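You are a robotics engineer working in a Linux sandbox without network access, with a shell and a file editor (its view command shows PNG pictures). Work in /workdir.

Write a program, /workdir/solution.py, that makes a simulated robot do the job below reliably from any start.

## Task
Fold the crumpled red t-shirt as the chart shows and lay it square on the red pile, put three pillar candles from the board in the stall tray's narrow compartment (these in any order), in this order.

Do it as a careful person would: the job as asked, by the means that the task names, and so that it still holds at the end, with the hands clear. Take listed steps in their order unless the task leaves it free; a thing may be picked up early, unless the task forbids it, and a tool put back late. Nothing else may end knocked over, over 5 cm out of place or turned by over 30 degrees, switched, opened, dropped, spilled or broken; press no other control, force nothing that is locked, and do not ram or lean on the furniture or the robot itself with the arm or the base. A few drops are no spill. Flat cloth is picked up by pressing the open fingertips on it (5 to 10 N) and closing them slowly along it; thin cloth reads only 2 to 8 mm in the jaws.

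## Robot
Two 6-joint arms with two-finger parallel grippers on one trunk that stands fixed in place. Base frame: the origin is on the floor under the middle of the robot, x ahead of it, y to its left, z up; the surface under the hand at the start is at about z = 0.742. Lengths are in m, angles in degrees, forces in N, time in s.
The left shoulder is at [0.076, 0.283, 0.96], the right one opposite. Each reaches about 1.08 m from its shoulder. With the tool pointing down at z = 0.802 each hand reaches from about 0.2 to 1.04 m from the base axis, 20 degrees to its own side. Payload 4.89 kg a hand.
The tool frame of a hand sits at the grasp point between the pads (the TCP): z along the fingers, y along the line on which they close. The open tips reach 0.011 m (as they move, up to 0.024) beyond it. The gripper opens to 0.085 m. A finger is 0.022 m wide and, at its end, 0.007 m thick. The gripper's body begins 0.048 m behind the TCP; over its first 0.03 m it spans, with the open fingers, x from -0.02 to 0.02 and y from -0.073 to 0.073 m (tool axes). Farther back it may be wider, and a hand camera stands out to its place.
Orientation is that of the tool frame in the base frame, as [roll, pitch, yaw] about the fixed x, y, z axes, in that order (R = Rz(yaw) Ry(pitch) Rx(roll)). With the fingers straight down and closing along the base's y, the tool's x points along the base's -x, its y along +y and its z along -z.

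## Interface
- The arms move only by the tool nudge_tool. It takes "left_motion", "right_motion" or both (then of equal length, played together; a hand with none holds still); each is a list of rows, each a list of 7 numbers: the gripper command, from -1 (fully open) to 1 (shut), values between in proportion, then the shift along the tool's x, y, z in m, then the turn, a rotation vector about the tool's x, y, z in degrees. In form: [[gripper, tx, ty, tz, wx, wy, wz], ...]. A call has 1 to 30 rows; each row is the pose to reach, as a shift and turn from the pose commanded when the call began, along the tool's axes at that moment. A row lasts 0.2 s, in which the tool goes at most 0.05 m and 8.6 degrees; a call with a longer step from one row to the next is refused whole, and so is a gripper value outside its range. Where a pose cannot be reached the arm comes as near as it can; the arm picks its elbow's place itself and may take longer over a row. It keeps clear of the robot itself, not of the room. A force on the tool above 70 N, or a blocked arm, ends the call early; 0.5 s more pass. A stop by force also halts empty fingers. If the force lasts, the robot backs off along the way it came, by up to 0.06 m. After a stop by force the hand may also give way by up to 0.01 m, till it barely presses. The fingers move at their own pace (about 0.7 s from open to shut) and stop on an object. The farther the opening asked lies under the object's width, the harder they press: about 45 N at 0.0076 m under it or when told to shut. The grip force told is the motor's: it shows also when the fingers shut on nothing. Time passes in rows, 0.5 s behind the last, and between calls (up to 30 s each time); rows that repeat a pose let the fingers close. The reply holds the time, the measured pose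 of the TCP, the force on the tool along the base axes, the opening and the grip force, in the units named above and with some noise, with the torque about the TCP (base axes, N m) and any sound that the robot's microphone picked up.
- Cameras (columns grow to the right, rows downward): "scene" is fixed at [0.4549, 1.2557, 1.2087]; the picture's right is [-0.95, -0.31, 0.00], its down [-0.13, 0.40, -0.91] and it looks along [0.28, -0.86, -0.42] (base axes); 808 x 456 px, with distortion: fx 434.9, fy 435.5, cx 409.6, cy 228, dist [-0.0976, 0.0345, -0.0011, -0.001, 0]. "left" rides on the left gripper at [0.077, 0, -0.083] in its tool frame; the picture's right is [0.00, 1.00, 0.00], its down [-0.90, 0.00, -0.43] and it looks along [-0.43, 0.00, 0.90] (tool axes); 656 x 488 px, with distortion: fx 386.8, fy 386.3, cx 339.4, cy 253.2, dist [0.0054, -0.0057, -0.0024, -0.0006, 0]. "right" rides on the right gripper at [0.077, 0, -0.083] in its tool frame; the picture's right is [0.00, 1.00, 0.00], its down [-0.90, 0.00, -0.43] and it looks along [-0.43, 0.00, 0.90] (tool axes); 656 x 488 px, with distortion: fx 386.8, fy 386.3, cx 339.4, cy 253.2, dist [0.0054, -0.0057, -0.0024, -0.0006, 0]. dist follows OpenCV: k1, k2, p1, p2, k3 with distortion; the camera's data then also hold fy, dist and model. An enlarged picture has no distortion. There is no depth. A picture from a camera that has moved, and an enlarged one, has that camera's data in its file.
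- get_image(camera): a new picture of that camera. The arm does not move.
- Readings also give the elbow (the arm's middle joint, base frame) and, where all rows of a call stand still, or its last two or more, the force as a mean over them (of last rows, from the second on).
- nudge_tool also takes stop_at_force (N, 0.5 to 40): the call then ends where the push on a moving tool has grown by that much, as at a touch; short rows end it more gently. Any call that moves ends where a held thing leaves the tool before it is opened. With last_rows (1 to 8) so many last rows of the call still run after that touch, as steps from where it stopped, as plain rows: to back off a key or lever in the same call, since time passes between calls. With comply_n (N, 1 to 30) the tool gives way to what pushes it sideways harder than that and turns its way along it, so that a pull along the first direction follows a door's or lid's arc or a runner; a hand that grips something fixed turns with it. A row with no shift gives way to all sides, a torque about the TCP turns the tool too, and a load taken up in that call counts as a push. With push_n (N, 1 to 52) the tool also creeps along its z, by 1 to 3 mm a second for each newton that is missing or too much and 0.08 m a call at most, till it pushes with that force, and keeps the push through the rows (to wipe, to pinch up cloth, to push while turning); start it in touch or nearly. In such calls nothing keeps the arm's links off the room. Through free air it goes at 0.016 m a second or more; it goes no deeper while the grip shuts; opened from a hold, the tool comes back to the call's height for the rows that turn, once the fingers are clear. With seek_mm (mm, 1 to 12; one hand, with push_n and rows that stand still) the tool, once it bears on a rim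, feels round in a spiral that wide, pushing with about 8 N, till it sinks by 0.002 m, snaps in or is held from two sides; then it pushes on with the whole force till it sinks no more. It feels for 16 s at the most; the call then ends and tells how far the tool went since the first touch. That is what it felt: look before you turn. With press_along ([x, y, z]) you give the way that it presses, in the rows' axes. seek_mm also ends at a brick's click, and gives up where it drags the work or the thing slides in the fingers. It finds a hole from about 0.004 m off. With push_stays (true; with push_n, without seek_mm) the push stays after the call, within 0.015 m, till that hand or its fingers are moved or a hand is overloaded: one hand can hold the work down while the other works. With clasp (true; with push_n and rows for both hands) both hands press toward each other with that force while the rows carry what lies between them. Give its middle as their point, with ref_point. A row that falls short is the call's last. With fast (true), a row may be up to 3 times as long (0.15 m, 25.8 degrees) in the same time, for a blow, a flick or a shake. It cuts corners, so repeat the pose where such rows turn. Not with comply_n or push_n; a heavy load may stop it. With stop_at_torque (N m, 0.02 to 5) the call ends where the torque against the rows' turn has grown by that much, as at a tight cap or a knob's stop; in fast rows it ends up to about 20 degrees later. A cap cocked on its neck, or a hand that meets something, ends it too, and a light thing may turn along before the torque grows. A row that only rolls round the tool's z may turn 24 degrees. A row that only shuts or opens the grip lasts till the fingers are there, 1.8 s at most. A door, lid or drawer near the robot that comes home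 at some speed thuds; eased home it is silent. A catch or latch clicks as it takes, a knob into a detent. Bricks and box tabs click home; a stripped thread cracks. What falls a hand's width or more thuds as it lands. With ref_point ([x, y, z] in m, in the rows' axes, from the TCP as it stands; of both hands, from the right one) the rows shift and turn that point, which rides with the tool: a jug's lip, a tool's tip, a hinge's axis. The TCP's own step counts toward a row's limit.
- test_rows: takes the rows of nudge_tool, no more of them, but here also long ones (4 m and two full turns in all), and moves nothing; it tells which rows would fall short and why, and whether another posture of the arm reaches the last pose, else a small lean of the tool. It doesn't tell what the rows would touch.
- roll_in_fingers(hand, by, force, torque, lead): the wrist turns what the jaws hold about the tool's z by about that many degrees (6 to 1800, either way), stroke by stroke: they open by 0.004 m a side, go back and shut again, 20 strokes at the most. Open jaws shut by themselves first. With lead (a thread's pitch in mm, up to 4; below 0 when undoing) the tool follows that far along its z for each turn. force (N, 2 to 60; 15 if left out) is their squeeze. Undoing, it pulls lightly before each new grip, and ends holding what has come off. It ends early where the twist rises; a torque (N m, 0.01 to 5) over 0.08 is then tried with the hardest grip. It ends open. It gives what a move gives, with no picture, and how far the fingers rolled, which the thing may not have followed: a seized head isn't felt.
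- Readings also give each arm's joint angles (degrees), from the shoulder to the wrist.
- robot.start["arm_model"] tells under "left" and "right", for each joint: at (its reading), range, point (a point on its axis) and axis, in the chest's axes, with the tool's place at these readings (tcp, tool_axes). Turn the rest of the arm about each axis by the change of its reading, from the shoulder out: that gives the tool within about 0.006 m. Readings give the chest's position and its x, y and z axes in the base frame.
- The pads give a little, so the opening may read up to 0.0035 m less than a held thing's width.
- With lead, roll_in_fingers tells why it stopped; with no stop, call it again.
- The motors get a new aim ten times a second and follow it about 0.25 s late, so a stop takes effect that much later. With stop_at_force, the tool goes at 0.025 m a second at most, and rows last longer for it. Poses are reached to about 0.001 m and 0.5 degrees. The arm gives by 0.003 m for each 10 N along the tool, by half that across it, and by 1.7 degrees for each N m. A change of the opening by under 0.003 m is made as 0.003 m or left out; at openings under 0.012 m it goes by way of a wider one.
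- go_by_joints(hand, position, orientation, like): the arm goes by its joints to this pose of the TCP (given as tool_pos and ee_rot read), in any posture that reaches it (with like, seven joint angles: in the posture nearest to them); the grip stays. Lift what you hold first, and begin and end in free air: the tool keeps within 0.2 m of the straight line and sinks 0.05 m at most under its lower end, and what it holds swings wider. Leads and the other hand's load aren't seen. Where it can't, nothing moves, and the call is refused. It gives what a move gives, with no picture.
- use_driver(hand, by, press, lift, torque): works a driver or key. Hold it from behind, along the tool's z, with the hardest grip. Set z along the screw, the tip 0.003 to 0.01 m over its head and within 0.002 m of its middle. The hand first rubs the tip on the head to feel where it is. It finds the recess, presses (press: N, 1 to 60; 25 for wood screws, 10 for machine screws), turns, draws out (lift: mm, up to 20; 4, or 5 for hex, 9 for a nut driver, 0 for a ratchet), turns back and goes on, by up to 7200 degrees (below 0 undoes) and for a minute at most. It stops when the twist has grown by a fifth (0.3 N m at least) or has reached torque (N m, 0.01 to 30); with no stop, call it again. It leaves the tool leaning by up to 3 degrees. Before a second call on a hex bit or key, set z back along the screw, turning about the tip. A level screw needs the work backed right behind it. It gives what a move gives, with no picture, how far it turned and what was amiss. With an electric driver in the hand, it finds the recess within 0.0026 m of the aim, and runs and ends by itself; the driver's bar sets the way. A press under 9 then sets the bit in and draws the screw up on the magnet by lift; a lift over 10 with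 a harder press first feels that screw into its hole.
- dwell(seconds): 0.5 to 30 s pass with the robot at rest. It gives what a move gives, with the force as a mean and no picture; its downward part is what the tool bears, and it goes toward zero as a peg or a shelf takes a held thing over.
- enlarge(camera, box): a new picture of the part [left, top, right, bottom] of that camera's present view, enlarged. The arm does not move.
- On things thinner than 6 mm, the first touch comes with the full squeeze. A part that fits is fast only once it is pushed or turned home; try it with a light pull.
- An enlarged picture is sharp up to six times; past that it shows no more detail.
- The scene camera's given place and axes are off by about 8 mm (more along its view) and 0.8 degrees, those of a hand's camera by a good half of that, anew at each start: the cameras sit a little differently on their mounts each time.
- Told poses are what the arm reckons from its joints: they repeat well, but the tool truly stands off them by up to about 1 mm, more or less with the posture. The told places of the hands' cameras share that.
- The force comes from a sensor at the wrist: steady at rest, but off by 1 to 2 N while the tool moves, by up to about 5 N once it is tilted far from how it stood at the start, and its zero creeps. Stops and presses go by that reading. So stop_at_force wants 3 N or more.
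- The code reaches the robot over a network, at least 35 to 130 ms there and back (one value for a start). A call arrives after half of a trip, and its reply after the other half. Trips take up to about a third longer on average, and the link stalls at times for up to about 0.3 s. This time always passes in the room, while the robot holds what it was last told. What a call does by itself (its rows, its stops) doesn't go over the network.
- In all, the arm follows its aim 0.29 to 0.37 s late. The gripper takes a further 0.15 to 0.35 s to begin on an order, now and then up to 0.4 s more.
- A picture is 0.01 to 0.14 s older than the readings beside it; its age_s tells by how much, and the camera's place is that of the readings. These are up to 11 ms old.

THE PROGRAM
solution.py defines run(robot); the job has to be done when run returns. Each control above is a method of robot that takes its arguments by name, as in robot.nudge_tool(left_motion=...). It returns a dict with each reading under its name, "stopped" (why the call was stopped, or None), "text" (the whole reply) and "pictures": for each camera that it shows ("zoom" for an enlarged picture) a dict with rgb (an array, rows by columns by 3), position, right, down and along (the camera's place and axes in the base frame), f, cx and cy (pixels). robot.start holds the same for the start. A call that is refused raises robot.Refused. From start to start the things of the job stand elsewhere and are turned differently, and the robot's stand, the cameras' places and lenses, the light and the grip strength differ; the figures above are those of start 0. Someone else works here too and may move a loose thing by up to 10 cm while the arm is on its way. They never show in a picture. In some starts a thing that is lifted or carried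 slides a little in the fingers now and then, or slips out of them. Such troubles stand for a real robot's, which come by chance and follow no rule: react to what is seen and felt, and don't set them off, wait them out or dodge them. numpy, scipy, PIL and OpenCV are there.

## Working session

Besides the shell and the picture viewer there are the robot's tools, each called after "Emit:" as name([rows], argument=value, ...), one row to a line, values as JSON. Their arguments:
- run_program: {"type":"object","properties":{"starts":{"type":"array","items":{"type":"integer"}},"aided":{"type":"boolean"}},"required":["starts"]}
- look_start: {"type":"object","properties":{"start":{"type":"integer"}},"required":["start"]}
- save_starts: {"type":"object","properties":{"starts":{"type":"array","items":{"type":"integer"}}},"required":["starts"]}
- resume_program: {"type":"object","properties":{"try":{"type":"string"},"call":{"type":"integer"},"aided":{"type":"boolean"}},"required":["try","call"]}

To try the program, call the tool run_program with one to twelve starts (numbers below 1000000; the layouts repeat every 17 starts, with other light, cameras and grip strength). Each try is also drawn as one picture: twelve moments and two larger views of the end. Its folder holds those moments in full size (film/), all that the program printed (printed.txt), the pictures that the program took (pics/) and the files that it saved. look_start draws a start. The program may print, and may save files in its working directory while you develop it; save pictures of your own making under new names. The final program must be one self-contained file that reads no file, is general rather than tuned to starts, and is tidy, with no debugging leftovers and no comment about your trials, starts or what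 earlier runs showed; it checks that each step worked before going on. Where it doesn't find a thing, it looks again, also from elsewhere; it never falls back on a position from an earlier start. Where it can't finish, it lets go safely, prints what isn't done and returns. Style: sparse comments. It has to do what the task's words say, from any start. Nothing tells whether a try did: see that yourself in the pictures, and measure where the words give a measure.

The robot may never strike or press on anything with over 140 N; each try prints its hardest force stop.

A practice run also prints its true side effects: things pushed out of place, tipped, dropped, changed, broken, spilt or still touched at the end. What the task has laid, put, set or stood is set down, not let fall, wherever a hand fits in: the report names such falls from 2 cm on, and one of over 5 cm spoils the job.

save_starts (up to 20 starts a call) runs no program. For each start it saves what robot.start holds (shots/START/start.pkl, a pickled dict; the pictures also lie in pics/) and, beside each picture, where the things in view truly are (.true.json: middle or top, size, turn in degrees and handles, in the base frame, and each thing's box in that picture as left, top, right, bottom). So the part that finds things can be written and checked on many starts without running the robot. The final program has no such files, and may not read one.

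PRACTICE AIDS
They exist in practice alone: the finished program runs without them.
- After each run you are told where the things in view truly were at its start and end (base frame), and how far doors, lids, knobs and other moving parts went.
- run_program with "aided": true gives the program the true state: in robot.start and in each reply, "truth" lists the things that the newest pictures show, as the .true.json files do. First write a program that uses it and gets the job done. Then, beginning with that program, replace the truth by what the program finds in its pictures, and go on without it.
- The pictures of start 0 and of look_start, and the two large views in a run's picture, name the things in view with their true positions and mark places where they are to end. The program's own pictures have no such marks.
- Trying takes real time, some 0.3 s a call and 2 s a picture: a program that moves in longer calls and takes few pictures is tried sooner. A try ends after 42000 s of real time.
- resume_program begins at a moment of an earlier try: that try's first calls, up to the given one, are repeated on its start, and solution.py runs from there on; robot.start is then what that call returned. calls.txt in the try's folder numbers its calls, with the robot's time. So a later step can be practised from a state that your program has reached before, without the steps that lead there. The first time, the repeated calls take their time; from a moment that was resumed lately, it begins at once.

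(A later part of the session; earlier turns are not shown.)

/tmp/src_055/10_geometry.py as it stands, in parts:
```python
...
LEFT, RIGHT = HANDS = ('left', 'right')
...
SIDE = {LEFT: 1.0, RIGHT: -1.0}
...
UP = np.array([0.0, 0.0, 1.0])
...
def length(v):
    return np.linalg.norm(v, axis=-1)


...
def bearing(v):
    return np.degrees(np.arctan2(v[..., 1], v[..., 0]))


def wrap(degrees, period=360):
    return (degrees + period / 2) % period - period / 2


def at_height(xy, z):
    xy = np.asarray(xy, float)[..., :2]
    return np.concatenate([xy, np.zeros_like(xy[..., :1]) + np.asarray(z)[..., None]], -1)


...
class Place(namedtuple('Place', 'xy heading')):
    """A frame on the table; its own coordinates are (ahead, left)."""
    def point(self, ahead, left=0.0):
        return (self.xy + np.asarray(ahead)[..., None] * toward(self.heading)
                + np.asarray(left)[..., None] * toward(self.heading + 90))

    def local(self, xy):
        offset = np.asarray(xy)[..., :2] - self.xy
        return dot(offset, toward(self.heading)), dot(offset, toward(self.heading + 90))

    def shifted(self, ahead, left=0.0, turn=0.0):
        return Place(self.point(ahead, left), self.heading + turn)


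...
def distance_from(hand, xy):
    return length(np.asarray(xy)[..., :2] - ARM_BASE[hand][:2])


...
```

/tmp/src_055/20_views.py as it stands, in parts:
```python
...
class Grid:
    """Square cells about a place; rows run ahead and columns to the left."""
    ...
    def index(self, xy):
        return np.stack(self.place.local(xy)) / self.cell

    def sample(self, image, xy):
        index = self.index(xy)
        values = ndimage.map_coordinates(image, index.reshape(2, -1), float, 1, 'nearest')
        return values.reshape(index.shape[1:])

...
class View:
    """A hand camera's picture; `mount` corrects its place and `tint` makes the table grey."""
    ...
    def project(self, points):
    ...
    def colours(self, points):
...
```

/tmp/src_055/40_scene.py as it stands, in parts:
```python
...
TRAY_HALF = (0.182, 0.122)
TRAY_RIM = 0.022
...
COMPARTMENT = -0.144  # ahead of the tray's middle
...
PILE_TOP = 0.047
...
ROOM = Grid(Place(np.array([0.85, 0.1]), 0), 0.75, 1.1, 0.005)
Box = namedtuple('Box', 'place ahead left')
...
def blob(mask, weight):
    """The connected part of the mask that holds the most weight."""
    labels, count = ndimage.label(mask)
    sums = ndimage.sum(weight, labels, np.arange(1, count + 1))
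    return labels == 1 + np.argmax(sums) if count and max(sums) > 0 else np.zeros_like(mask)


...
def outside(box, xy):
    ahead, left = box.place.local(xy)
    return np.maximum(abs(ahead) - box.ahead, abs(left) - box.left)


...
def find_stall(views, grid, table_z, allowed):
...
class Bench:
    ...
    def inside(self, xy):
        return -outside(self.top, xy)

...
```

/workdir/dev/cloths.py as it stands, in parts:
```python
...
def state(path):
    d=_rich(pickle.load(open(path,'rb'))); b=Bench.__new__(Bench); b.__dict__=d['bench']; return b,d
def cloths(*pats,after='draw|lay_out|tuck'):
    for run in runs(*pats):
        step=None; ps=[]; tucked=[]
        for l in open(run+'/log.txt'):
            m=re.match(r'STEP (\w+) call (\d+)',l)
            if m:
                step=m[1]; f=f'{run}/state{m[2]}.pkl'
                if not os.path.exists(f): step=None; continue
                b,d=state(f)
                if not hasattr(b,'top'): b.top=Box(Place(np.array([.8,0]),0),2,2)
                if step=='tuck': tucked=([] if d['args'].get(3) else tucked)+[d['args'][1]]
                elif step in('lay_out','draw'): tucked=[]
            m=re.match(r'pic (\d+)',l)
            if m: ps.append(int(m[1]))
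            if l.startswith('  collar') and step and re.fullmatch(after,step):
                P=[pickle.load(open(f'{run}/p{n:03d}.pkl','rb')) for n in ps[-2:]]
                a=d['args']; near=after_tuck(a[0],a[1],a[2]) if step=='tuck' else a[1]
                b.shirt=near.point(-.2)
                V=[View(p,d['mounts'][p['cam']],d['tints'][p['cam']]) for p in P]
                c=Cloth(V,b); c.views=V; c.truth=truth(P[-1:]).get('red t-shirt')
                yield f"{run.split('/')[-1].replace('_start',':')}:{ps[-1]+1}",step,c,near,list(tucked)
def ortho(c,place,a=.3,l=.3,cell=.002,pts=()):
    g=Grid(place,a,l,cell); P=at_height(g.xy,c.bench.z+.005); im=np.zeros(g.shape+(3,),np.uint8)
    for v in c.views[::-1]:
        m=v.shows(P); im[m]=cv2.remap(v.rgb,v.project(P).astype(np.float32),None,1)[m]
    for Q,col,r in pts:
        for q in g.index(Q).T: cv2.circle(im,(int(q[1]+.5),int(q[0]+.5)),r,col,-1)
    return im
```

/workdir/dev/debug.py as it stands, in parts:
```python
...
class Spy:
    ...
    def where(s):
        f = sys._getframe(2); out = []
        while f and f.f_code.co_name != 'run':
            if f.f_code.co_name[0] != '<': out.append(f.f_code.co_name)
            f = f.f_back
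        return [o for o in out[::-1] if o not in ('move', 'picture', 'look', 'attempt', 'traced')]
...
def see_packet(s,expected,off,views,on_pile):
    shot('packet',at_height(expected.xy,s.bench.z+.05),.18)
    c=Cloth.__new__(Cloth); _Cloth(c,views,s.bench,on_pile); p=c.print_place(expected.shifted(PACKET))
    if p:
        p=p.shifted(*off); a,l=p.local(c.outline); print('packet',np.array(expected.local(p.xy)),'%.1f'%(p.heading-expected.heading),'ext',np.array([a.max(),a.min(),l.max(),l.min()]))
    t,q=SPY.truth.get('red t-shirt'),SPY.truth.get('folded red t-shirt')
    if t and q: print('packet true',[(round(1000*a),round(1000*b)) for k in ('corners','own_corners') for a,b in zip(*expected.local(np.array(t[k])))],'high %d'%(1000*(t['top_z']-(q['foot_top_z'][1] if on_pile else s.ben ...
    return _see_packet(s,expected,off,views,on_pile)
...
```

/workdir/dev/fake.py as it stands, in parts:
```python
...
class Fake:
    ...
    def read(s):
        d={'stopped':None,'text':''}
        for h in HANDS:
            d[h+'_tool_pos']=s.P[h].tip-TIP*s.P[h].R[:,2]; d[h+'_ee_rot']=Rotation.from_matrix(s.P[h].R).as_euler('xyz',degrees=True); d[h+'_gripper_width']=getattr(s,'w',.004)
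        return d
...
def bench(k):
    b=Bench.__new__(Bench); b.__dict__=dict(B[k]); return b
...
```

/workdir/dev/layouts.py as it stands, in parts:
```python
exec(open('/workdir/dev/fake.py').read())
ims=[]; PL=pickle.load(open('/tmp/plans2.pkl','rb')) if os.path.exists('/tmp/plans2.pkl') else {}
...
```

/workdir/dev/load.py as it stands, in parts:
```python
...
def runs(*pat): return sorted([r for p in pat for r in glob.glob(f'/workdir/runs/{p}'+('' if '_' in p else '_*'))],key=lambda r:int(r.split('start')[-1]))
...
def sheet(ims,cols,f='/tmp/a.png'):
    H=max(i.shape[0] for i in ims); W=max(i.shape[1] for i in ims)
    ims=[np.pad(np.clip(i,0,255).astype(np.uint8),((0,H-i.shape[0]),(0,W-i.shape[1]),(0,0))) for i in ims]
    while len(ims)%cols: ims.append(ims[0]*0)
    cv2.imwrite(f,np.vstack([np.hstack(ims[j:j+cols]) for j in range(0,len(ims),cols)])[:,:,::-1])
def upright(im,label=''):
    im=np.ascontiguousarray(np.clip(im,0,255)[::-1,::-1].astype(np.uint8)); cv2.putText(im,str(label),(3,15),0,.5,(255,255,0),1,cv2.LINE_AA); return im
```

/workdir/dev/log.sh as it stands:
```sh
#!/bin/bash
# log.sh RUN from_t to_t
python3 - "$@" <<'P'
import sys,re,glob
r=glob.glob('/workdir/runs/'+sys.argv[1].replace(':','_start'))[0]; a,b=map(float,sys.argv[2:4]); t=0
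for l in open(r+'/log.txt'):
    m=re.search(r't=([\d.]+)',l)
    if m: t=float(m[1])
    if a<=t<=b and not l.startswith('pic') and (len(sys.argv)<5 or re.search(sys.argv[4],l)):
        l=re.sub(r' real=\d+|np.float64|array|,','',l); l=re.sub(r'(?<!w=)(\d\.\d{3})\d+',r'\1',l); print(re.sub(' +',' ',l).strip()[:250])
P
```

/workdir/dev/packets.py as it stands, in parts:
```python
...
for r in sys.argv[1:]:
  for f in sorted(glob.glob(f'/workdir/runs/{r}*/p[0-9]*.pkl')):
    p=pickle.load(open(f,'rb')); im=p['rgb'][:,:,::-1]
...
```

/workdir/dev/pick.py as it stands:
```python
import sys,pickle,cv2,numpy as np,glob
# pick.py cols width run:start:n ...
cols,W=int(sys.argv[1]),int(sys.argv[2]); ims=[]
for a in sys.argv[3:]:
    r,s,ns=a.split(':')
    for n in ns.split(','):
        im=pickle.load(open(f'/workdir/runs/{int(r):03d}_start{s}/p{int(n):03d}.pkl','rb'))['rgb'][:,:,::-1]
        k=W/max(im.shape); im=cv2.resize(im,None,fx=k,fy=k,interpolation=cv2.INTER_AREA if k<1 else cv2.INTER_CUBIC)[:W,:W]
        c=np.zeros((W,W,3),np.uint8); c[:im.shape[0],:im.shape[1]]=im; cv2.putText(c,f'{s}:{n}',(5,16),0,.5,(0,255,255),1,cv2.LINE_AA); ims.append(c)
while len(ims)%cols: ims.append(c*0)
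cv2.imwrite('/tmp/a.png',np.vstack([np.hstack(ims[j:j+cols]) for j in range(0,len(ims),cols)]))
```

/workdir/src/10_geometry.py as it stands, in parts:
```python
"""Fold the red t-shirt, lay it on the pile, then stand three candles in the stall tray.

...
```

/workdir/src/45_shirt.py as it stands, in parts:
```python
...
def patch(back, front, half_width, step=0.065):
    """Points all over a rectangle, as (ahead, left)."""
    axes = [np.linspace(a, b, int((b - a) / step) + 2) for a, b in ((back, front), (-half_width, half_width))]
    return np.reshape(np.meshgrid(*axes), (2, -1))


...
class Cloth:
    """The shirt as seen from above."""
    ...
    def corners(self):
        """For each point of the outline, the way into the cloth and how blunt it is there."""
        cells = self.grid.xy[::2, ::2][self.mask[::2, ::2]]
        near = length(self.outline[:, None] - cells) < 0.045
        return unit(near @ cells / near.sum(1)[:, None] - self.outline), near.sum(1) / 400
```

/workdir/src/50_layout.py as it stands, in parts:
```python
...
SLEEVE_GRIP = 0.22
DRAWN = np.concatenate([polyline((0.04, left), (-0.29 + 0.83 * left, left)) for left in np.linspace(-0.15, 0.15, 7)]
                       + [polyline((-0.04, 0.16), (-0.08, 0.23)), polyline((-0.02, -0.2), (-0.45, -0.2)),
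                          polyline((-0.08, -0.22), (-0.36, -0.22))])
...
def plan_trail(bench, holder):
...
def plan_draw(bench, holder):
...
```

View /tmp/a.png

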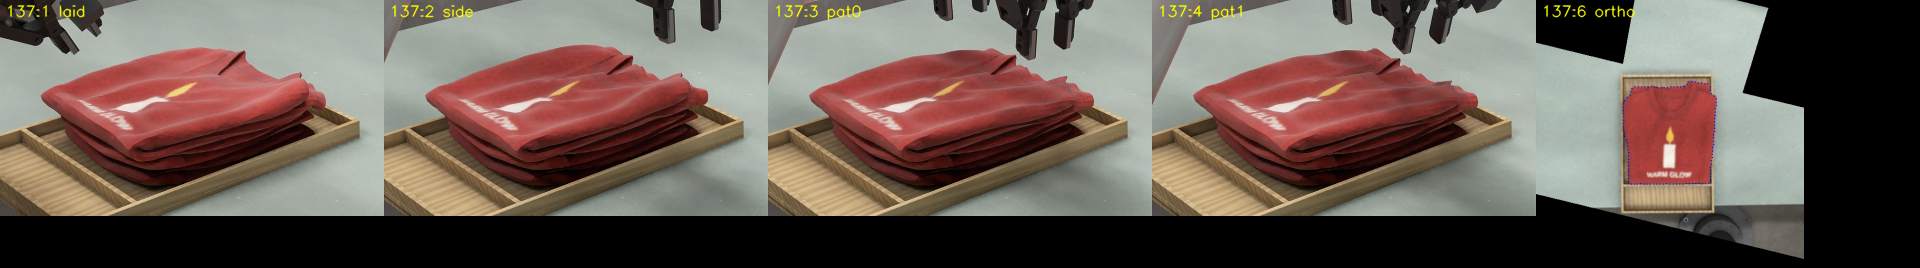

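```bash
cd /workdir && cat > dev/top.py <<'E'
# top.py run:start:pic:staterun ... packet from above at its height, with the 0.20 x 0.25 box and +-18 mm
exec(open('/workdir/dev/cloths.py').read())
ims=[]
for a in sys.argv[1:]:
    r,s,*rest=a.split(':'); run=f'/workdir/runs/{int(r):03d}_start{s}'
    L=open(run+'/log.txt').read()
    n=int(rest[0]) if rest else int(re.findall(r'pic (\d+) \w+ \S*square_up\S*see_stall',L)[-1])
    sr=f'/workdir/runs/{int(rest[1]):03d}_start{s}' if len(rest)>1 else run
    b,d=state(sr+'/state%s.pkl'%re.findall(r'STEP (?:square_up|drag) call (\d+)',open(sr+'/log.txt').read())[-1])
    p=pickle.load(open(f'{run}/p{n:03d}.pkl','rb')); v=View(p,d['mounts'][p['cam']],d['tints'][p['cam']])
    pile=b.stall.pile.place; g=Grid(pile,.16,.16,.0007); P=at_height(g.xy,b.z+PILE_TOP+.017)
    im=cv2.remap(v.rgb,v.project(P).astype(np.float32),None,cv2.INTER_CUBIC); red=v.colours(P).red; m=ndimage.binary_fill_holes(blob(red,red))
    A,Lf=pile.local(g.xy[m]); print(a,'ahead %d %d'%(1000*A.min(),1000*A.max()),'widths',[(int(1000*Lf[abs(A-x)<.005].max()),int(1000*Lf[abs(A-x)<.005].min())) for x in (-.1,-.05,0,.04,.08)],'eye',np.array(pile.local(v.eye)),v.eye[2]-b.z)
    q=g.index(pile.point(np.array([-.125,.125]),np.array([-.1,.1]))).astype(int); cv2.rectangle(im,(q[1,0],q[0,0]),(q[1,1],q[0,1]),(0,255,0),1)
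    ims.append(upright(im,a))
sheet(ims,min(4,len(ims)))
E
python3 dev/top.py 61:137:5:59 59:137 59:141 55:123
```

```text
61:137:5:59 ahead -129 120 widths [(98, -101), (99, -106), (109, -109), (110, -111), (106, -113)] eye [-0.0304  0.0047] 0.5557310491471693
59:137 ahead -129 118 widths [(96, -101), (100, -103), (111, -111), (117, -115), (114, -114)] eye [-0.0282  0.0032] 0.5565371952832673
59:141 ahead -126 119 widths [(89, -97), (95, -106), (104, -108), (108, -107), (111, -104)] eye [-0.1594 -0.1057] 0.5365178953753121
55:123 ahead -122 120 widths [(102, -99), (105, -101), (109, -105), (111, -108), (115, -107)] eye [-0.032   0.0044] 0.5584984376276281
```

View /tmp/a.png

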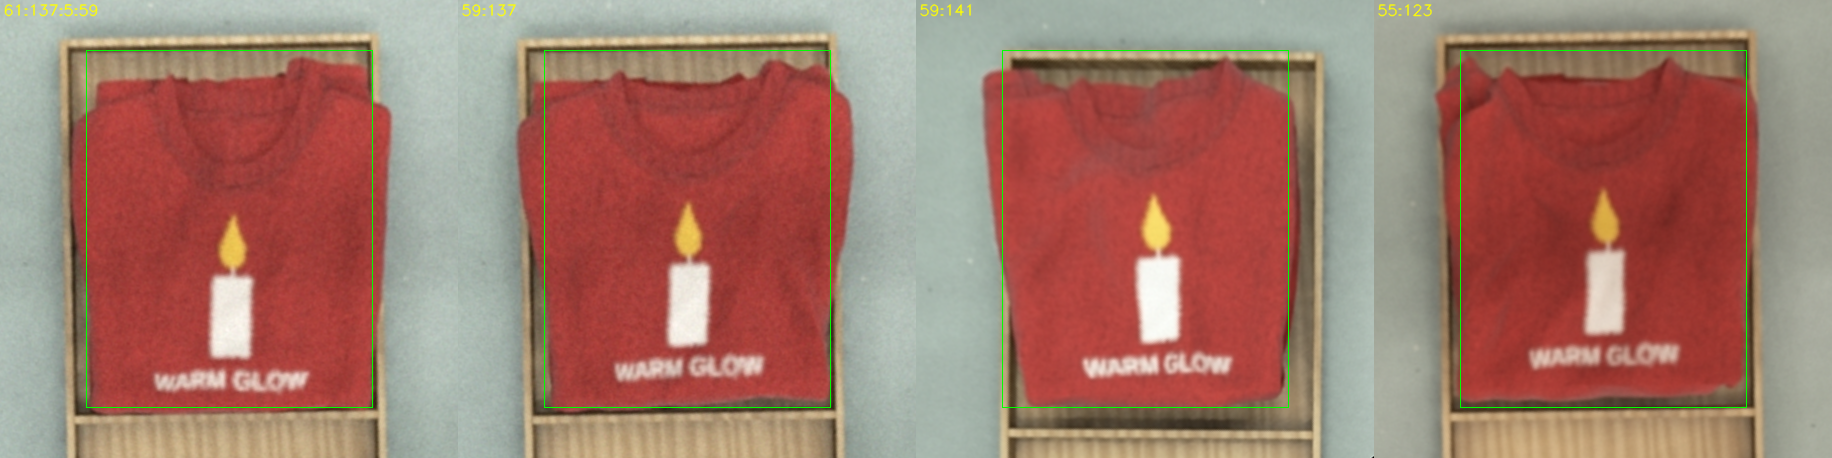

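```bash
cd /workdir && dev/log.sh 059:136 52 210 'route|trail|pinch\]|draw|NOTE|STEP' | cut -c1-200; echo; dev/log.sh 059:144 50 110 'route|trail|pinch\]|draw|NOTE|STEP'| cut -c1-200; grep -h 'pic 1[0-5]' runs/059_start144/log.txt | cut -c1-220; python3 dev/pick.py 5 384 59:136:11,15 59:144:11,13,16
```

```text
STEP unfurl call 21 t=52.5
route r: yaw 86 leans [0 0 10 50 64 50 50]
[trail/pinch/travel] t=58.4 l: p=[0.370 0.479 1.173] F=[0.2 -0.4 1.3] w=0.0401 r: p=[0.750 0.060 0.827] F=[-0.1 -0.7 0.2] w=0.0403
[unfurl/trail/pinch] t=61.7 r: p=[0.751 0.060 0.771] F=[-0.5 -0.1 1.8] w=0.0403 stopped in row 13 (right hand): the force on the tool changed by as much as was asked; the commanded pose now lies on th
[unfurl/trail/pinch] t=63.0 r: p=[0.750 0.060 0.770] F=[-0.22 -0.07 4.36] w=0.0408
[unfurl/trail/pinch] t=64.7 r: p=[0.751 0.060 0.772] F=[0.75 -0.58 6.39] w=0.0043
[unfurl/trail/follow] t=70.6 r: p=[0.600 0.321 1.431] F=[0.5 1.7 -1.4] w=0.0043
[unfurl/trail/follow] t=76.5 r: p=[0.965 0.046 1.109] F=[0.1 1.3 -1.6] w=0.0043
route l: yaw 2 leans [0 0]
[unfurl/take_far_end/pinch] t=85.4 l: p=[0.704 0.122 0.799] F=[0.2 0.3 0.6] w=0.0401 stopped in row 8 (left hand): the force on the tool changed by as much as was asked; the commanded pose now lies on
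[unfurl/take_far_end/pinch] t=86.7 l: p=[0.703 0.121 0.795] F=[-0.03 0.36 2.58] w=0.0401
[unfurl/take_far_end/pinch] t=88.3 l: p=[0.704 0.120 0.796] F=[-0.48 -0.82 6.62] w=0.0
[unfurl/take_far_end/pinch] t=91.0 l: p=[0.704 0.121 0.824] F=[-0.5 0.2 0.1] w=0.048
[unfurl/take_far_end/pinch] t=94.5 l: p=[0.704 0.122 0.768] F=[1.0 0.5 1.0] w=0.048 stopped in row 13 (left hand): the force on the tool changed by as much as was asked; the commanded pose now lies on
[unfurl/take_far_end/pinch] t=95.8 l: p=[0.704 0.122 0.767] F=[-0.32 0.9 4.8] w=0.0485
[unfurl/take_far_end/pinch] t=98.2 l: p=[0.704 0.122 0.771] F=[1.0 -0.3 1.5] w=0.0067 stopped in row 1 (left hand): the held thing left the tool; the commanded pose is now the measured one
NOTE stopped in row 1 (left hand): the held thing left the tool; the commanded pose is now the measured one ['place_shirt' 'fold_sides' 'spread' 'traced' 'unfurl' 'take_far_end' 'pinch' 'move'] t=98.2
route r: yaw 10 leans [63 64 50 28 28]
STEP unfurl call 48 t=136.5
route l: yaw -90 leans [0 0 0 22 45 32 14]
[trail/pinch/travel] t=140.9 l: p=[0.611 0.324 0.825] F=[0.0 -0.8 1.0] w=0.0403 r: p=[0.370 -0.48 1.174] F=[-0.2 -0.1 -0.2] w=0.0403
[unfurl/trail/pinch] t=144.3 l: p=[0.610 0.324 0.767] F=[0.0 0.3 2.0] w=0.0403 stopped in row 13 (left hand): the force on the tool changed by as much as was asked; the commanded pose now lies on the 
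[unfurl/trail/pinch] t=145.6 l: p=[0.610 0.324 0.767] F=[0.24 0.71 4.44] w=0.0408
[unfurl/trail/pinch] t=151.5 l: p=[0.610 0.324 0.769] F=[-1.23 0.2 5.88] w=0.0048
[unfurl/trail/follow] t=158.2 l: p=[0.605 0.325 1.328] F=[-0.2 -0.2 0.2] w=0.0029
[unfurl/trail/follow] t=162.3 l: p=[0.818 0.140 1.439] F=[0.9 -0.8 -0.3] w=0.0029
[unfurl/trail/follow] t=168.2 l: p=[0.572 0.520 1.117] F=[0.2 -1.1 0.5] w=0.0029
route r: yaw 77 leans [10 10]
[unfurl/take_far_end/pinch] t=179.7 r: p=[0.611 0.322 0.766] F=[-0.4 0.4 1.2] w=0.0403 stopped in row 13 (right hand): the force on the tool changed by as much as was asked; the commanded pose now lie
[unfurl/take_far_end/pinch] t=180.9 r: p=[0.611 0.322 0.766] F=[-1.05 -0.14 4.64] w=0.0403
[unfurl/take_far_end/pinch] t=186.8 r: p=[0.611 0.323 0.768] F=[-0.87 -0.26 6.24] w=0.0055
STEP draw call 63 t=186.8 left Place(xy=([0.876 0.334]) heading=(-9.763))
route r: yaw 9 leans [28 28 28 22 22 22] l: yaw -184 leans [36 54 45 28 28 28]
[unfurl/draw/travel] t=191.8 l: p=[0.936 0.404 1.261] F=[-0.2 -0.9 -1.3] w=0.0029 r: p=[0.89 0.100 1.003] F=[0.9 1.2 0.0] w=0.0053
[spread/unfurl/draw] t=197.9 l: p=[0.948 0.498 1.337] F=[-0.8 -3.6 -2.9] w=0.0029 r: p=[0.890 0.099 1.006] F=[1.0 4.0 2.4] w=0.0036 stopped in row 28 (right hand): the force on the tool changed by as 
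route r: yaw -6 leans [28 28 22 22 22] l: yaw -183 leans [45 36 28 28 28]
[unfurl/draw/follow] t=203.2 l: p=[0.496 0.555 0.8] F=[3.3 -4.5 0.2] w=0.0029 r: p=[0.726 0.127 0.800] F=[3.8 1.3 28.0] w=0.0036
[unfurl/draw/follow] t=204.4
NOTE a pose was not reached ['place_shirt' 'fold_sides' 'spread' 'traced' 'unfurl' 'traced' 'draw' 'follow' 'move'] t=204.4

STEP unfurl call 21 t=50.5
route l: yaw -90 leans [0 0 0 32 14 14 14]
[trail/pinch/travel] t=53.8 l: p=[0.720 0.145 0.833] F=[0.0 -0.3 0.5] w=0.04 r: p=[0.370 -0.479 1.173] F=[-0.6 0.0 0.5] w=0.04
[unfurl/trail/pinch] t=57.1 l: p=[0.721 0.145 0.778] F=[-0.4 0.2 1.4] w=0.04 stopped in row 13 (left hand): the force on the tool changed by as much as was asked; the commanded pose now lies on the ro
[unfurl/trail/pinch] t=58.3 l: p=[0.721 0.145 0.777] F=[-0.61 0.39 3.99] w=0.0405
[unfurl/trail/pinch] t=59.9 l: p=[0.722 0.145 0.779] F=[1.16 0.24 6.59] w=0.0044
[unfurl/trail/follow] t=66.6 l: p=[0.716 0.155 1.400] F=[0.4 0.5 -1.8] w=0.0037
[unfurl/trail/follow] t=68.8 l: p=[0.534 0.221 1.452] F=[-0.1 -0.7 -0.6] w=0.0037
[unfurl/trail/follow] t=74.6 l: p=[0.504 0.681 1.123] F=[0.1 -0.7 -0.7] w=0.0037
route r: yaw -256 leans [10 10]
[unfurl/take_far_end/pinch] t=84.8 r: p=[0.452 0.436 0.773] F=[0.4 0.2 1.5] w=0.0405 stopped in row 13 (right hand): the force on the tool changed by as much as was asked; the commanded pose now lies 
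[unfurl/take_far_end/pinch] t=86.0 r: p=[0.452 0.436 0.773] F=[0.5 -0.93 4.48] w=0.0405
[unfurl/take_far_end/pinch] t=91.8 r: p=[0.452 0.436 0.775] F=[-0.74 -1.15 5.86] w=0.0039
STEP draw call 34 t=91.8 left Place(xy=([0.719 0.402]) heading=(-16.451))
route r: yaw -211 leans [10 22 22 22 22 22] l: yaw -208 leans [28 36 28 28 28 28]
[unfurl/draw/travel] t=96.0 l: p=[0.795 0.481 1.284] F=[-0.5 1.0 -1.1] w=0.0037 r: p=[0.713 0.169 1.007] F=[-0.2 0.7 0.4] w=0.0039
[spread/unfurl/draw] t=101.0 l: p=[0.814 0.551 1.345] F=[-2.5 -1.3 -3.1] w=0.0037 r: p=[0.706 0.170 1.012] F=[1.4 3.5 2.0] w=0.0037 stopped in row 22 (right hand): the force on the tool changed by as 
route r: yaw -193 leans [28 28 28 28 28] l: yaw -193 leans [28 28 28 14 14]
[unfurl/draw/follow] t=106.5 l: p=[0.373 0.667 0.809] F=[-0.2 0.0 -0.1] w=0.0037 r: p=[0.540 0.215 0.79] F=[0.0 1.6 1.1] w=0.0032
[unfurl/draw/release] t=108.9 l: p=[0.373 0.664 0.950] F=[-0.4 0.8 -0.5] w=0.0497 r: p=[0.540 0.216 0.929] F=[0.5 0.9 0.5] w=0.0499
pic 10 left place_shirt/fold_sides/spread/find_shirt/see_cloth/overlook {'own_corners': [[0.794, 0.004, 0.755], [0.724, 0.162, 0.755], [0.852, 0.143, 0.755], [0.835, 0.058, 0.754]], 'neck': [0.854, 0.145, 0.755], 'top_z'
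pic 12 right place_shirt/fold_sides/spread/unfurl/take_far_end/overlook {'own_corners': [[0.54, 0.656, 0.819], [0.513, 0.657, 1.117], [0.526, 0.612, 0.76], [0.554, 0.47, 0.751]], 'neck': [0.504, 0.458, 0.76], 'top_z': 1.
pic 14 left place_shirt/fold_sides/spread/see_cloth/overlook {'own_corners': [[0.61, 0.636, 0.758], [0.37, 0.685, 0.659], [0.647, 0.512, 0.752], [0.65, 0.259, 0.754]], 'neck': [0.562, 0.255, 0.761], 'top_z': 0.779}
pic 15 left place_shirt/fold_sides/spread/see_cloth/overlook {'own_corners': [[0.61, 0.636, 0.758], [0.37, 0.685, 0.659], [0.647, 0.512, 0.752], [0.65, 0.259, 0.754]], 'neck': [0.562, 0.255, 0.761], 'top_z': 0.779}
```

View /tmp/a.png

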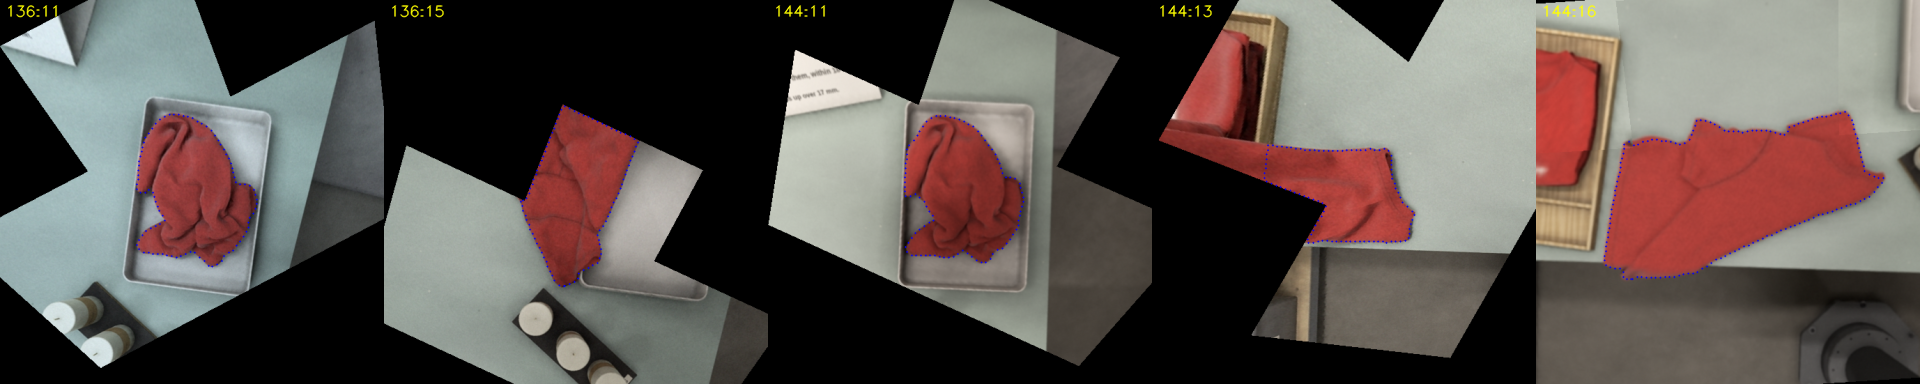

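```bash
cd /workdir && ls runs/059_start144/film runs/059_start136/film | tr '\n' ' '; python3 - <<'E'
import cv2,glob,numpy as np,pickle
f=sorted(glob.glob('/workdir/runs/059_start144/film/*'))
ims=[cv2.resize(cv2.imread(x),(640,400),interpolation=cv2.INTER_AREA) for x in (f[4],f[5])]
ims.append(cv2.resize(pickle.load(open('/workdir/runs/059_start144/p012.pkl','rb'))['rgb'][:,:,::-1],(538,400),interpolation=cv2.INTER_AREA))
cv2.imwrite('/tmp/a.png',np.hstack(ims))
E
grep -h 'take_far_end' runs/059*/log.txt | grep own_ | python3 -c "
import sys,numpy as np
for l in sys.stdin:
    t=eval(l[l.index('{'):]); c=np.array(t['own_corners']+[t['neck']]); i=c[:,2].argmax()
    print('held',i,'top-held %.3f'%(t['top_z']-c[i,2]),np.round(np.linalg.norm(c[:,:2]-c[i,:2],axis=1),2),np.round(c[:,2]-c[:,2].min(),2))"
```

```text
runs/059_start136/film: 00_0s.png 01_17s.png 02_32s.png 03_58s.png 04_71s.png 05_83s.png 06_101s.png 07_135s.png 08_158s.png 09_180s.png 10_203s.png 11_236s.png  runs/059_start144/film: 00_0s.png 01_17s.png 02_31s.png 03_57s.png 04_75s.png 05_92s.png 06_101s.png 07_114s.png 08_128s.png 09_147s.png 10_168s.png 11_185s.png held 1 top-held 0.003 [0.03 0.   0.09 0.28 0.14] [0.06 0.36 0.01 0.   0.  ]
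held 1 top-held 0.003 [0.03 0.   0.09 0.28 0.14] [0.06 0.36 0.01 0.   0.  ]
held 3 top-held 0.050 [0.08 0.19 0.22 0.   0.05] [0.05 0.   0.01 0.32 0.09]
held 3 top-held 0.050 [0.08 0.19 0.22 0.   0.05] [0.05 0.   0.01 0.32 0.09]
held 1 top-held 0.007 [0.02 0.   0.07 0.31 0.09] [0.07 0.36 0.02 0.01 0.  ]
held 1 top-held 0.007 [0.02 0.   0.07 0.31 0.09] [0.07 0.36 0.02 0.01 0.  ]
held 1 top-held 0.018 [0.02 0.   0.06 0.27 0.09] [0.07 0.35 0.01 0.01 0.  ]
held 1 top-held 0.018 [0.02 0.   0.06 0.27 0.09] [0.07 0.35 0.01 0.01 0.  ]
held 2 top-held 0.030 [0.18 0.11 0.   0.16 0.11] [0.   0.03 0.36 0.   0.16]
held 1 top-held 0.003 [0.03 0.   0.05 0.19 0.2 ] [0.07 0.37 0.01 0.   0.01]
held 4 top-held 0.049 [0.13 0.25 0.03 0.04 0.  ] [0.01 0.   0.04 0.24 0.32]
held 4 top-held 0.049 [0.13 0.25 0.03 0.04 0.  ] [0.01 0.   0.04 0.24 0.32]
```

View /tmp/a.png

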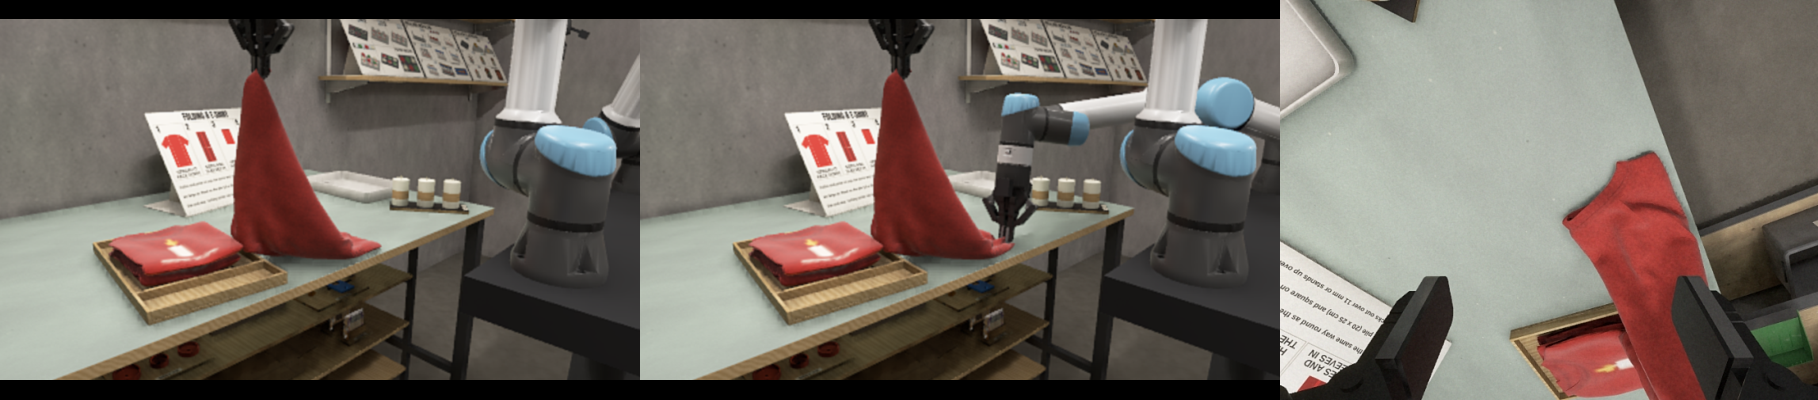

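```bash
cd /workdir && cat > dev/trails.py <<'E'
exec(open('/workdir/dev/cloths.py').read())
ims=[]
for run in runs(*sys.argv[1:]):
    L=open(run+'/log.txt').read().split('\n')
    for i,l in enumerate(L):
        m=re.match(r'STEP unfurl call (\d+)',l)
        if not m: continue
        b,d=state(f'{run}/state{m[1]}.pkl')
        rest=L[i+1:]; end=next((k for k,x in enumerate(rest) if x.startswith(('STEP','NOTE'))),None); rest=rest[:end]
        far=[int(x.split()[1]) for x in rest if x.startswith('pic') and 'far_end' in x]
        if not far: continue
        def view(n):
            p=pickle.load(open(f'{run}/p{n:03d}.pkl','rb')); return View(p,d['mounts'][p['cam']],d['tints'][p['cam']]),p
        pre=[int(x.split()[1]) for x in L[:i] if x.startswith('pic')]; pre=[n for n in pre[-2:] if n>=10 and n>=pre[-1]-1]
        V=[view(n)[0] for n in pre]; c=Cloth(V,b); c.views=V
        h,yaw=re.search(r'route (\w): yaw (\S+)',rest[0]).groups(); h={'l':LEFT,'r':RIGHT}[h]
        xy=np.array(eval(re.search(r'p=(\[.*?\])',[x for x in rest if 'trail/pinch]' in x][-1])[1]))[:2]
        inw,bl=c.corners(); near=length(c.outline-xy)<.04; k=np.where(near,bl,9).argmin()
        v,p=view(far[-1]); R=Rotation.from_euler('xyz',p['reading'][h+'_ee_rot'],degrees=True).as_matrix()
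        R=Rotation.align_vectors([-UP],[R[:,2]])[0].as_matrix()@R; y1=bearing(R[:,1])-90
        T=plan_trail(b,h)[1]; rel=wrap(bearing(inw[k])+y1-float(yaw)-T.heading)
        fe=[x for x in rest if 'far_end/pinch]' in x]; q=np.array(eval(re.search(r'p=(\[.*?\])',fe[-1])[1]))[:2]
        name=f"{run[-3:]}:{far[-1]} {h[0]} rel {rel:.0f}"
        a=upright(ortho(c,Place(c.middle,0),.28,.28,.0028,[(xy[None],(0,255,0),3)]),name); c.views=[view(n)[0] for n in far[::-1]]
        ims.append(np.vstack([a,upright(ortho(c,T.shifted(.05),.2,.2,.002,[(q[None],(0,255,0),3)]))]))
sheet(ims,9)
E
python3 dev/trails.py 055 059
```

```text
(no output)
```

View /tmp/a.png

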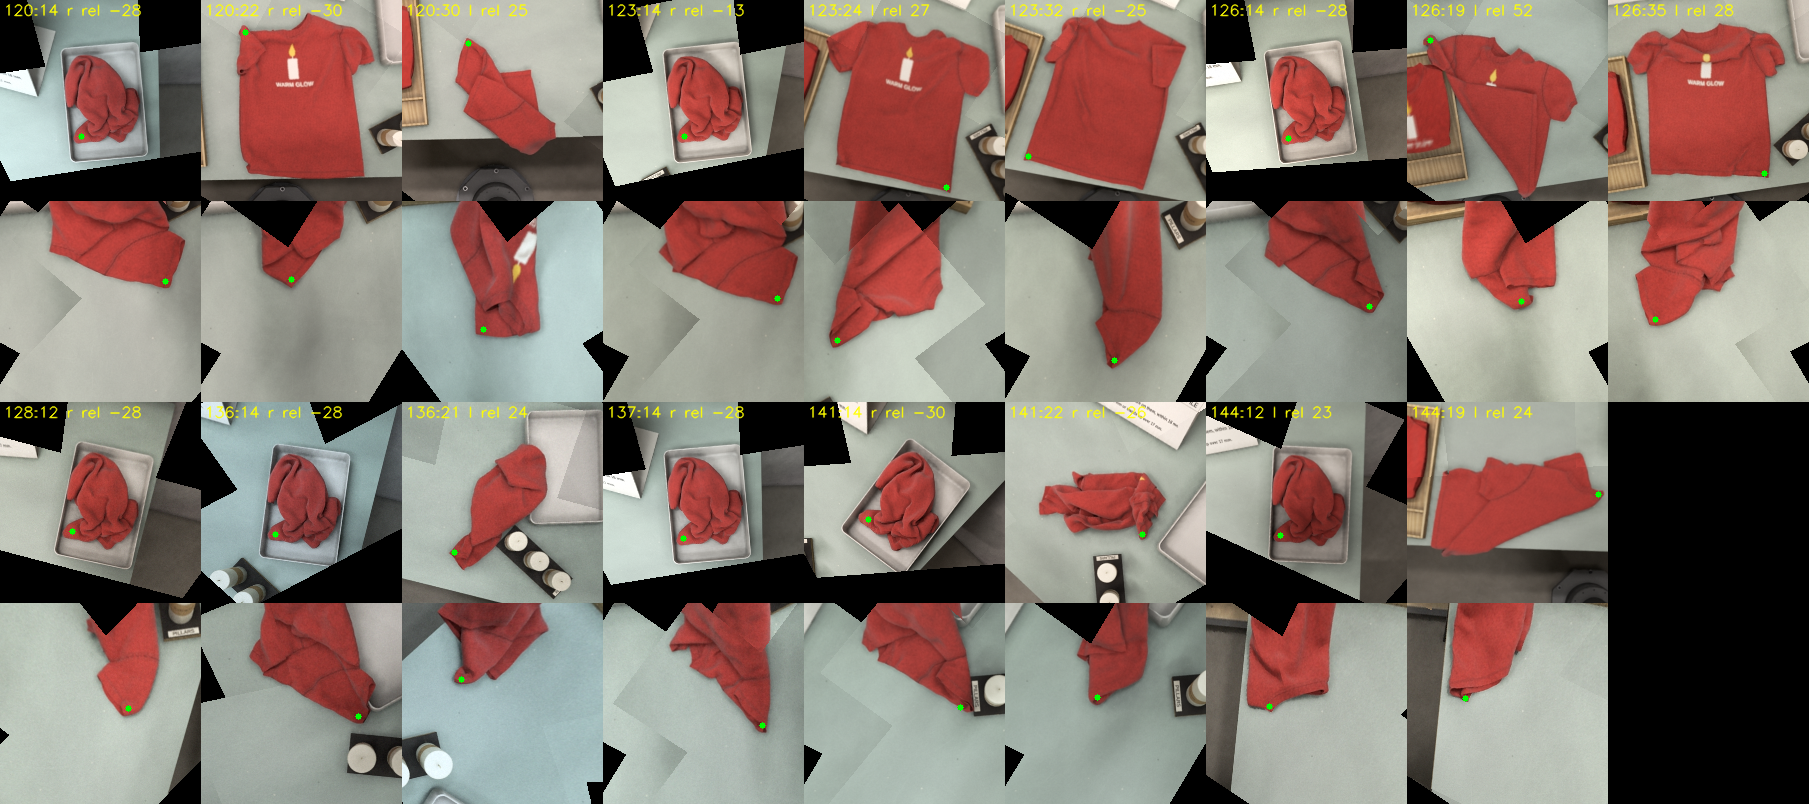

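```bash
cd /workdir && cat > dev/plans.py <<'E'
exec(open('/workdir/dev/fake.py').read())
ims=[]
for k in map(int,sys.argv[1:] or B):
    b=bench(k); g=Grid(Place(np.array([.72,.1]),0),.45,.75,.005 if len(sys.argv)>5 or len(sys.argv)==1 else .0033)
    for h in HANDS:
        H=ROOM.sample(b.heights,g.xy)-b.z; im=np.dstack([np.where(b.inside(g.xy)>0,200,60)-np.clip(H*1800,0,150)]*3).clip(0,255).astype(np.uint8)
        for hh,col in ((LEFT,(0,0,255)),(RIGHT,(255,0,255))): im[abs(distance_from(hh,g.xy)-.93)<.002]=col
        c,T=plan_trail(b,h); D=plan_draw(b,h); dc=0
        if not isinstance(D,Place): dc,D=D
        def dots(P,col,r=1):
            for q in g.index(np.reshape(P,(-1,2))).T: cv2.circle(im,(int(q[1]),int(q[0])),r,col,-1)
        dots(D.point(*(DRAWN*(1,-SIDE[h])).T),(255,0,0)); dots(D.point(-.11,-SIDE[h]*SLEEVE_GRIP),(255,120,0),4)
        dots(T.point(np.linspace(-.18,.28,24)),(0,150,0),2); dots(T.point(.28),(0,150,0),5); dots(T.point(.04,-.1),(0,255,0),4); dots(b.heap,(255,255,0),4)
        ims.append(upright(im,f'{k} {h} trail {c:.1f} draw {dc:.1f}'))
sheet(ims,6 if len(ims)>8 else 4)
E
python3 dev/plans.py 0 8 9 2
```

```text
(no output)
```

View /tmp/a.png

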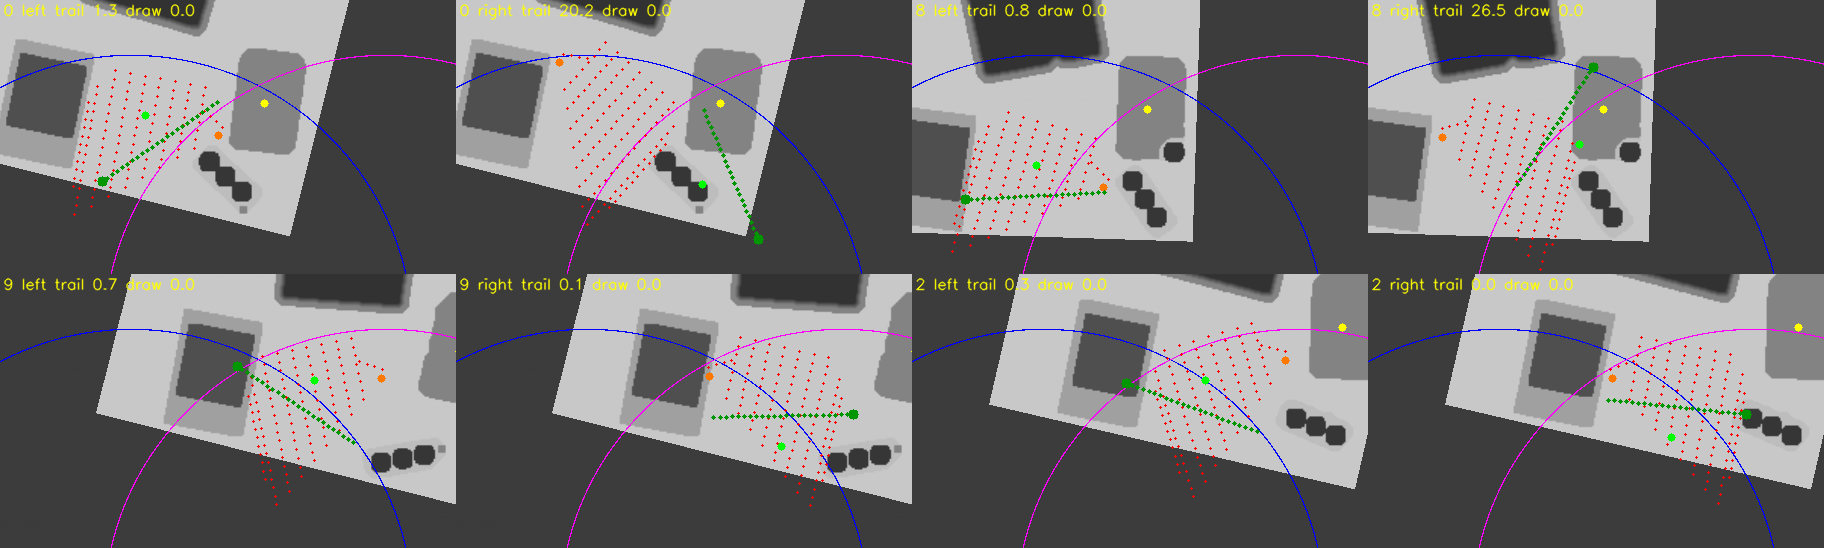

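```bash
cd /workdir && cat > dev/trays.py <<'E'
exec(open('/workdir/dev/cloths.py').read())
ims=[]
for run in runs(*sys.argv[1:]):
    st=sorted(glob.glob(run+'/state*.pkl'))
    if not st: continue
    b,d=state(st[0]); print(run[-12:],'z %.4f'%b.z,{h:m.round(4) for h,m in d['mounts'].items()})
    for f in sorted(glob.glob(run+'/p[0-9]*.pkl')):
        p=pickle.load(open(f,'rb'))
        if 'see_stall' not in p['tag'] or not p.get('truth'): continue
        T={t['name']:t for t in p['truth']}; t=T.get('stall tray'); c=T.get("stall tray's narrow compartment")
        if not c: continue
        tr=Place(np.array(c['top'][:2]),c['yaw']+90).shifted(-COMPARTMENT)
        v=View(p,d['mounts'][p['cam']],d['tints'][p['cam']]); g=Grid(tr,.33,.29,.002)
        s=find_stall([v],g,b.z,outside(Box(tr,*TRAY_HALF),g.xy)<.02)
        if s: print(f[-7:-4],p['cam'],'err',(1000*np.array(tr.shifted(COMPARTMENT).local(s.tray.point(COMPARTMENT)))).round(1),'%.1f'%(s.tray.heading-tr.heading),'eye',np.array(tr.local(v.eye)).round(2),c.get('size'),t and t['foot_top_z'])
        if len(ims)<8 and int(f[-7:-4])>(52 if '141' in run else 99):
            g=Grid(tr,.22,.16,.001); im=cv2.remap(v.rgb,v.project(at_height(g.xy,b.z+TRAY_RIM)).astype(np.float32),None,1)
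            for q in g.index(s.tray.point(*patch(-TRAY_HALF[0],*TRAY_HALF))).T: cv2.circle(im,(int(q[1]),int(q[0])),2,(0,255,0),-1)
            ims.append(upright(im,f[-7:-4]))
if ims: sheet(ims[:5],5)
E
python3 dev/trays.py 059
```

```text
059_start136 z 0.7432 {'left': array([-0.0035,  0.0015,  0.0087, -0.2951, -0.1924, -0.4114]), 'right': array([ 0.002 , -0.0025, -0.0025, -0.2082,  0.4492, -0.1451])}
059_start137 z 0.7433 {'left': array([ 0.0024,  0.0003,  0.0036,  0.08  , -0.2031,  0.5928]), 'right': array([ 0.0071,  0.0019,  0.0023, -0.1484,  0.5508, -0.1993])}
028 left err [-0.3  0.9] -0.2 eye [-0.  0.] [0.232, 0.064] None
029 left err [1.3 1.2] -0.4 eye [0. 0.] [0.232, 0.064] None
030 left err [-1.5  0.8] 0.4 eye [ 0. -0.] [0.232, 0.064] None
031 left err [ 1.  -1.8] 0.1 eye [0. 0.] [0.232, 0.064] None
034 left err [ 0.2 -1.5] 0.3 eye [0. 0.] [0.232, 0.064] None
037 left err [ 0.6 -0.2] -0.1 eye [0. 0.] [0.232, 0.064] None
040 left err [ 0.8 -0.5] 0.1 eye [0. 0.] [0.232, 0.064] None
041 left err [ 2.3 -1.3] -0.6 eye [0. 0.] [0.232, 0.064] None
042 left err [ 1.9 -2.4] -0.4 eye [ 0. -0.] [0.232, 0.064] None
046 left err [ 2.6 -1.7] -0.7 eye [ 0.01 -0.  ] [0.232, 0.064] None
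050 left err [ 2.8 -1.9] -0.6 eye [0. 0.] [0.232, 0.064] None
054 left err [ 5.1 -0.5] -0.8 eye [ 0. -0.] [0.232, 0.064] None
059_start141 z 0.7408 {'left': array([-0.0024,  0.0076, -0.0005,  0.6128,  0.0034, -0.3371]), 'right': array([ 0.001 ,  0.0044,  0.008 ,  0.314 ,  0.055 , -0.1126])}
036 left err [0. 2.] 0.0 eye [-0.17 -0.21] [0.232, 0.064] None
037 left err [-0.5  1.1] 0.1 eye [-0.17 -0.21] [0.232, 0.064] None
038 left err [-0.4  0.8] 0.3 eye [-0.11 -0.09] [0.232, 0.064] None
039 left err [4.  3.2] 1.0 eye [-0.11 -0.09] [0.232, 0.064] None
042 left err [4.2 4.8] 0.5 eye [-0.12 -0.1 ] [0.232, 0.064] None
045 left err [4.6 3.1] 0.8 eye [-0.12 -0.1 ] [0.232, 0.064] None
048 left err [2.9 3.8] 0.7 eye [-0.12 -0.1 ] [0.232, 0.064] None
049 left err [7.2 6.6] 0.3 eye [-0.17 -0.21] [0.232, 0.064] None
050 left err [7.5 7.5] 0.2 eye [-0.16 -0.2 ] [0.232, 0.064] None
054 left err [7.3 6.9] 0.2 eye [-0.17 -0.21] [0.232, 0.064] None
058 left err [7.5 7.6] 0.1 eye [-0.16 -0.21] [0.232, 0.064] None
062 left err [7.3 6.6] 0.3 eye [-0.16 -0.2 ] [0.232, 0.064] None
071 left err [7.5 6.9] 0.4 eye [-0.16 -0.2 ] [0.232, 0.064] None
059_start144 z 0.7493 {'left': array([ 0.0001,  0.0007,  0.0044,  0.3548, -0.0829, -0.4296]), 'right': array([ 0.0009, -0.0019, -0.0009,  0.0744, -0.078 ,  0.0681])}
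```

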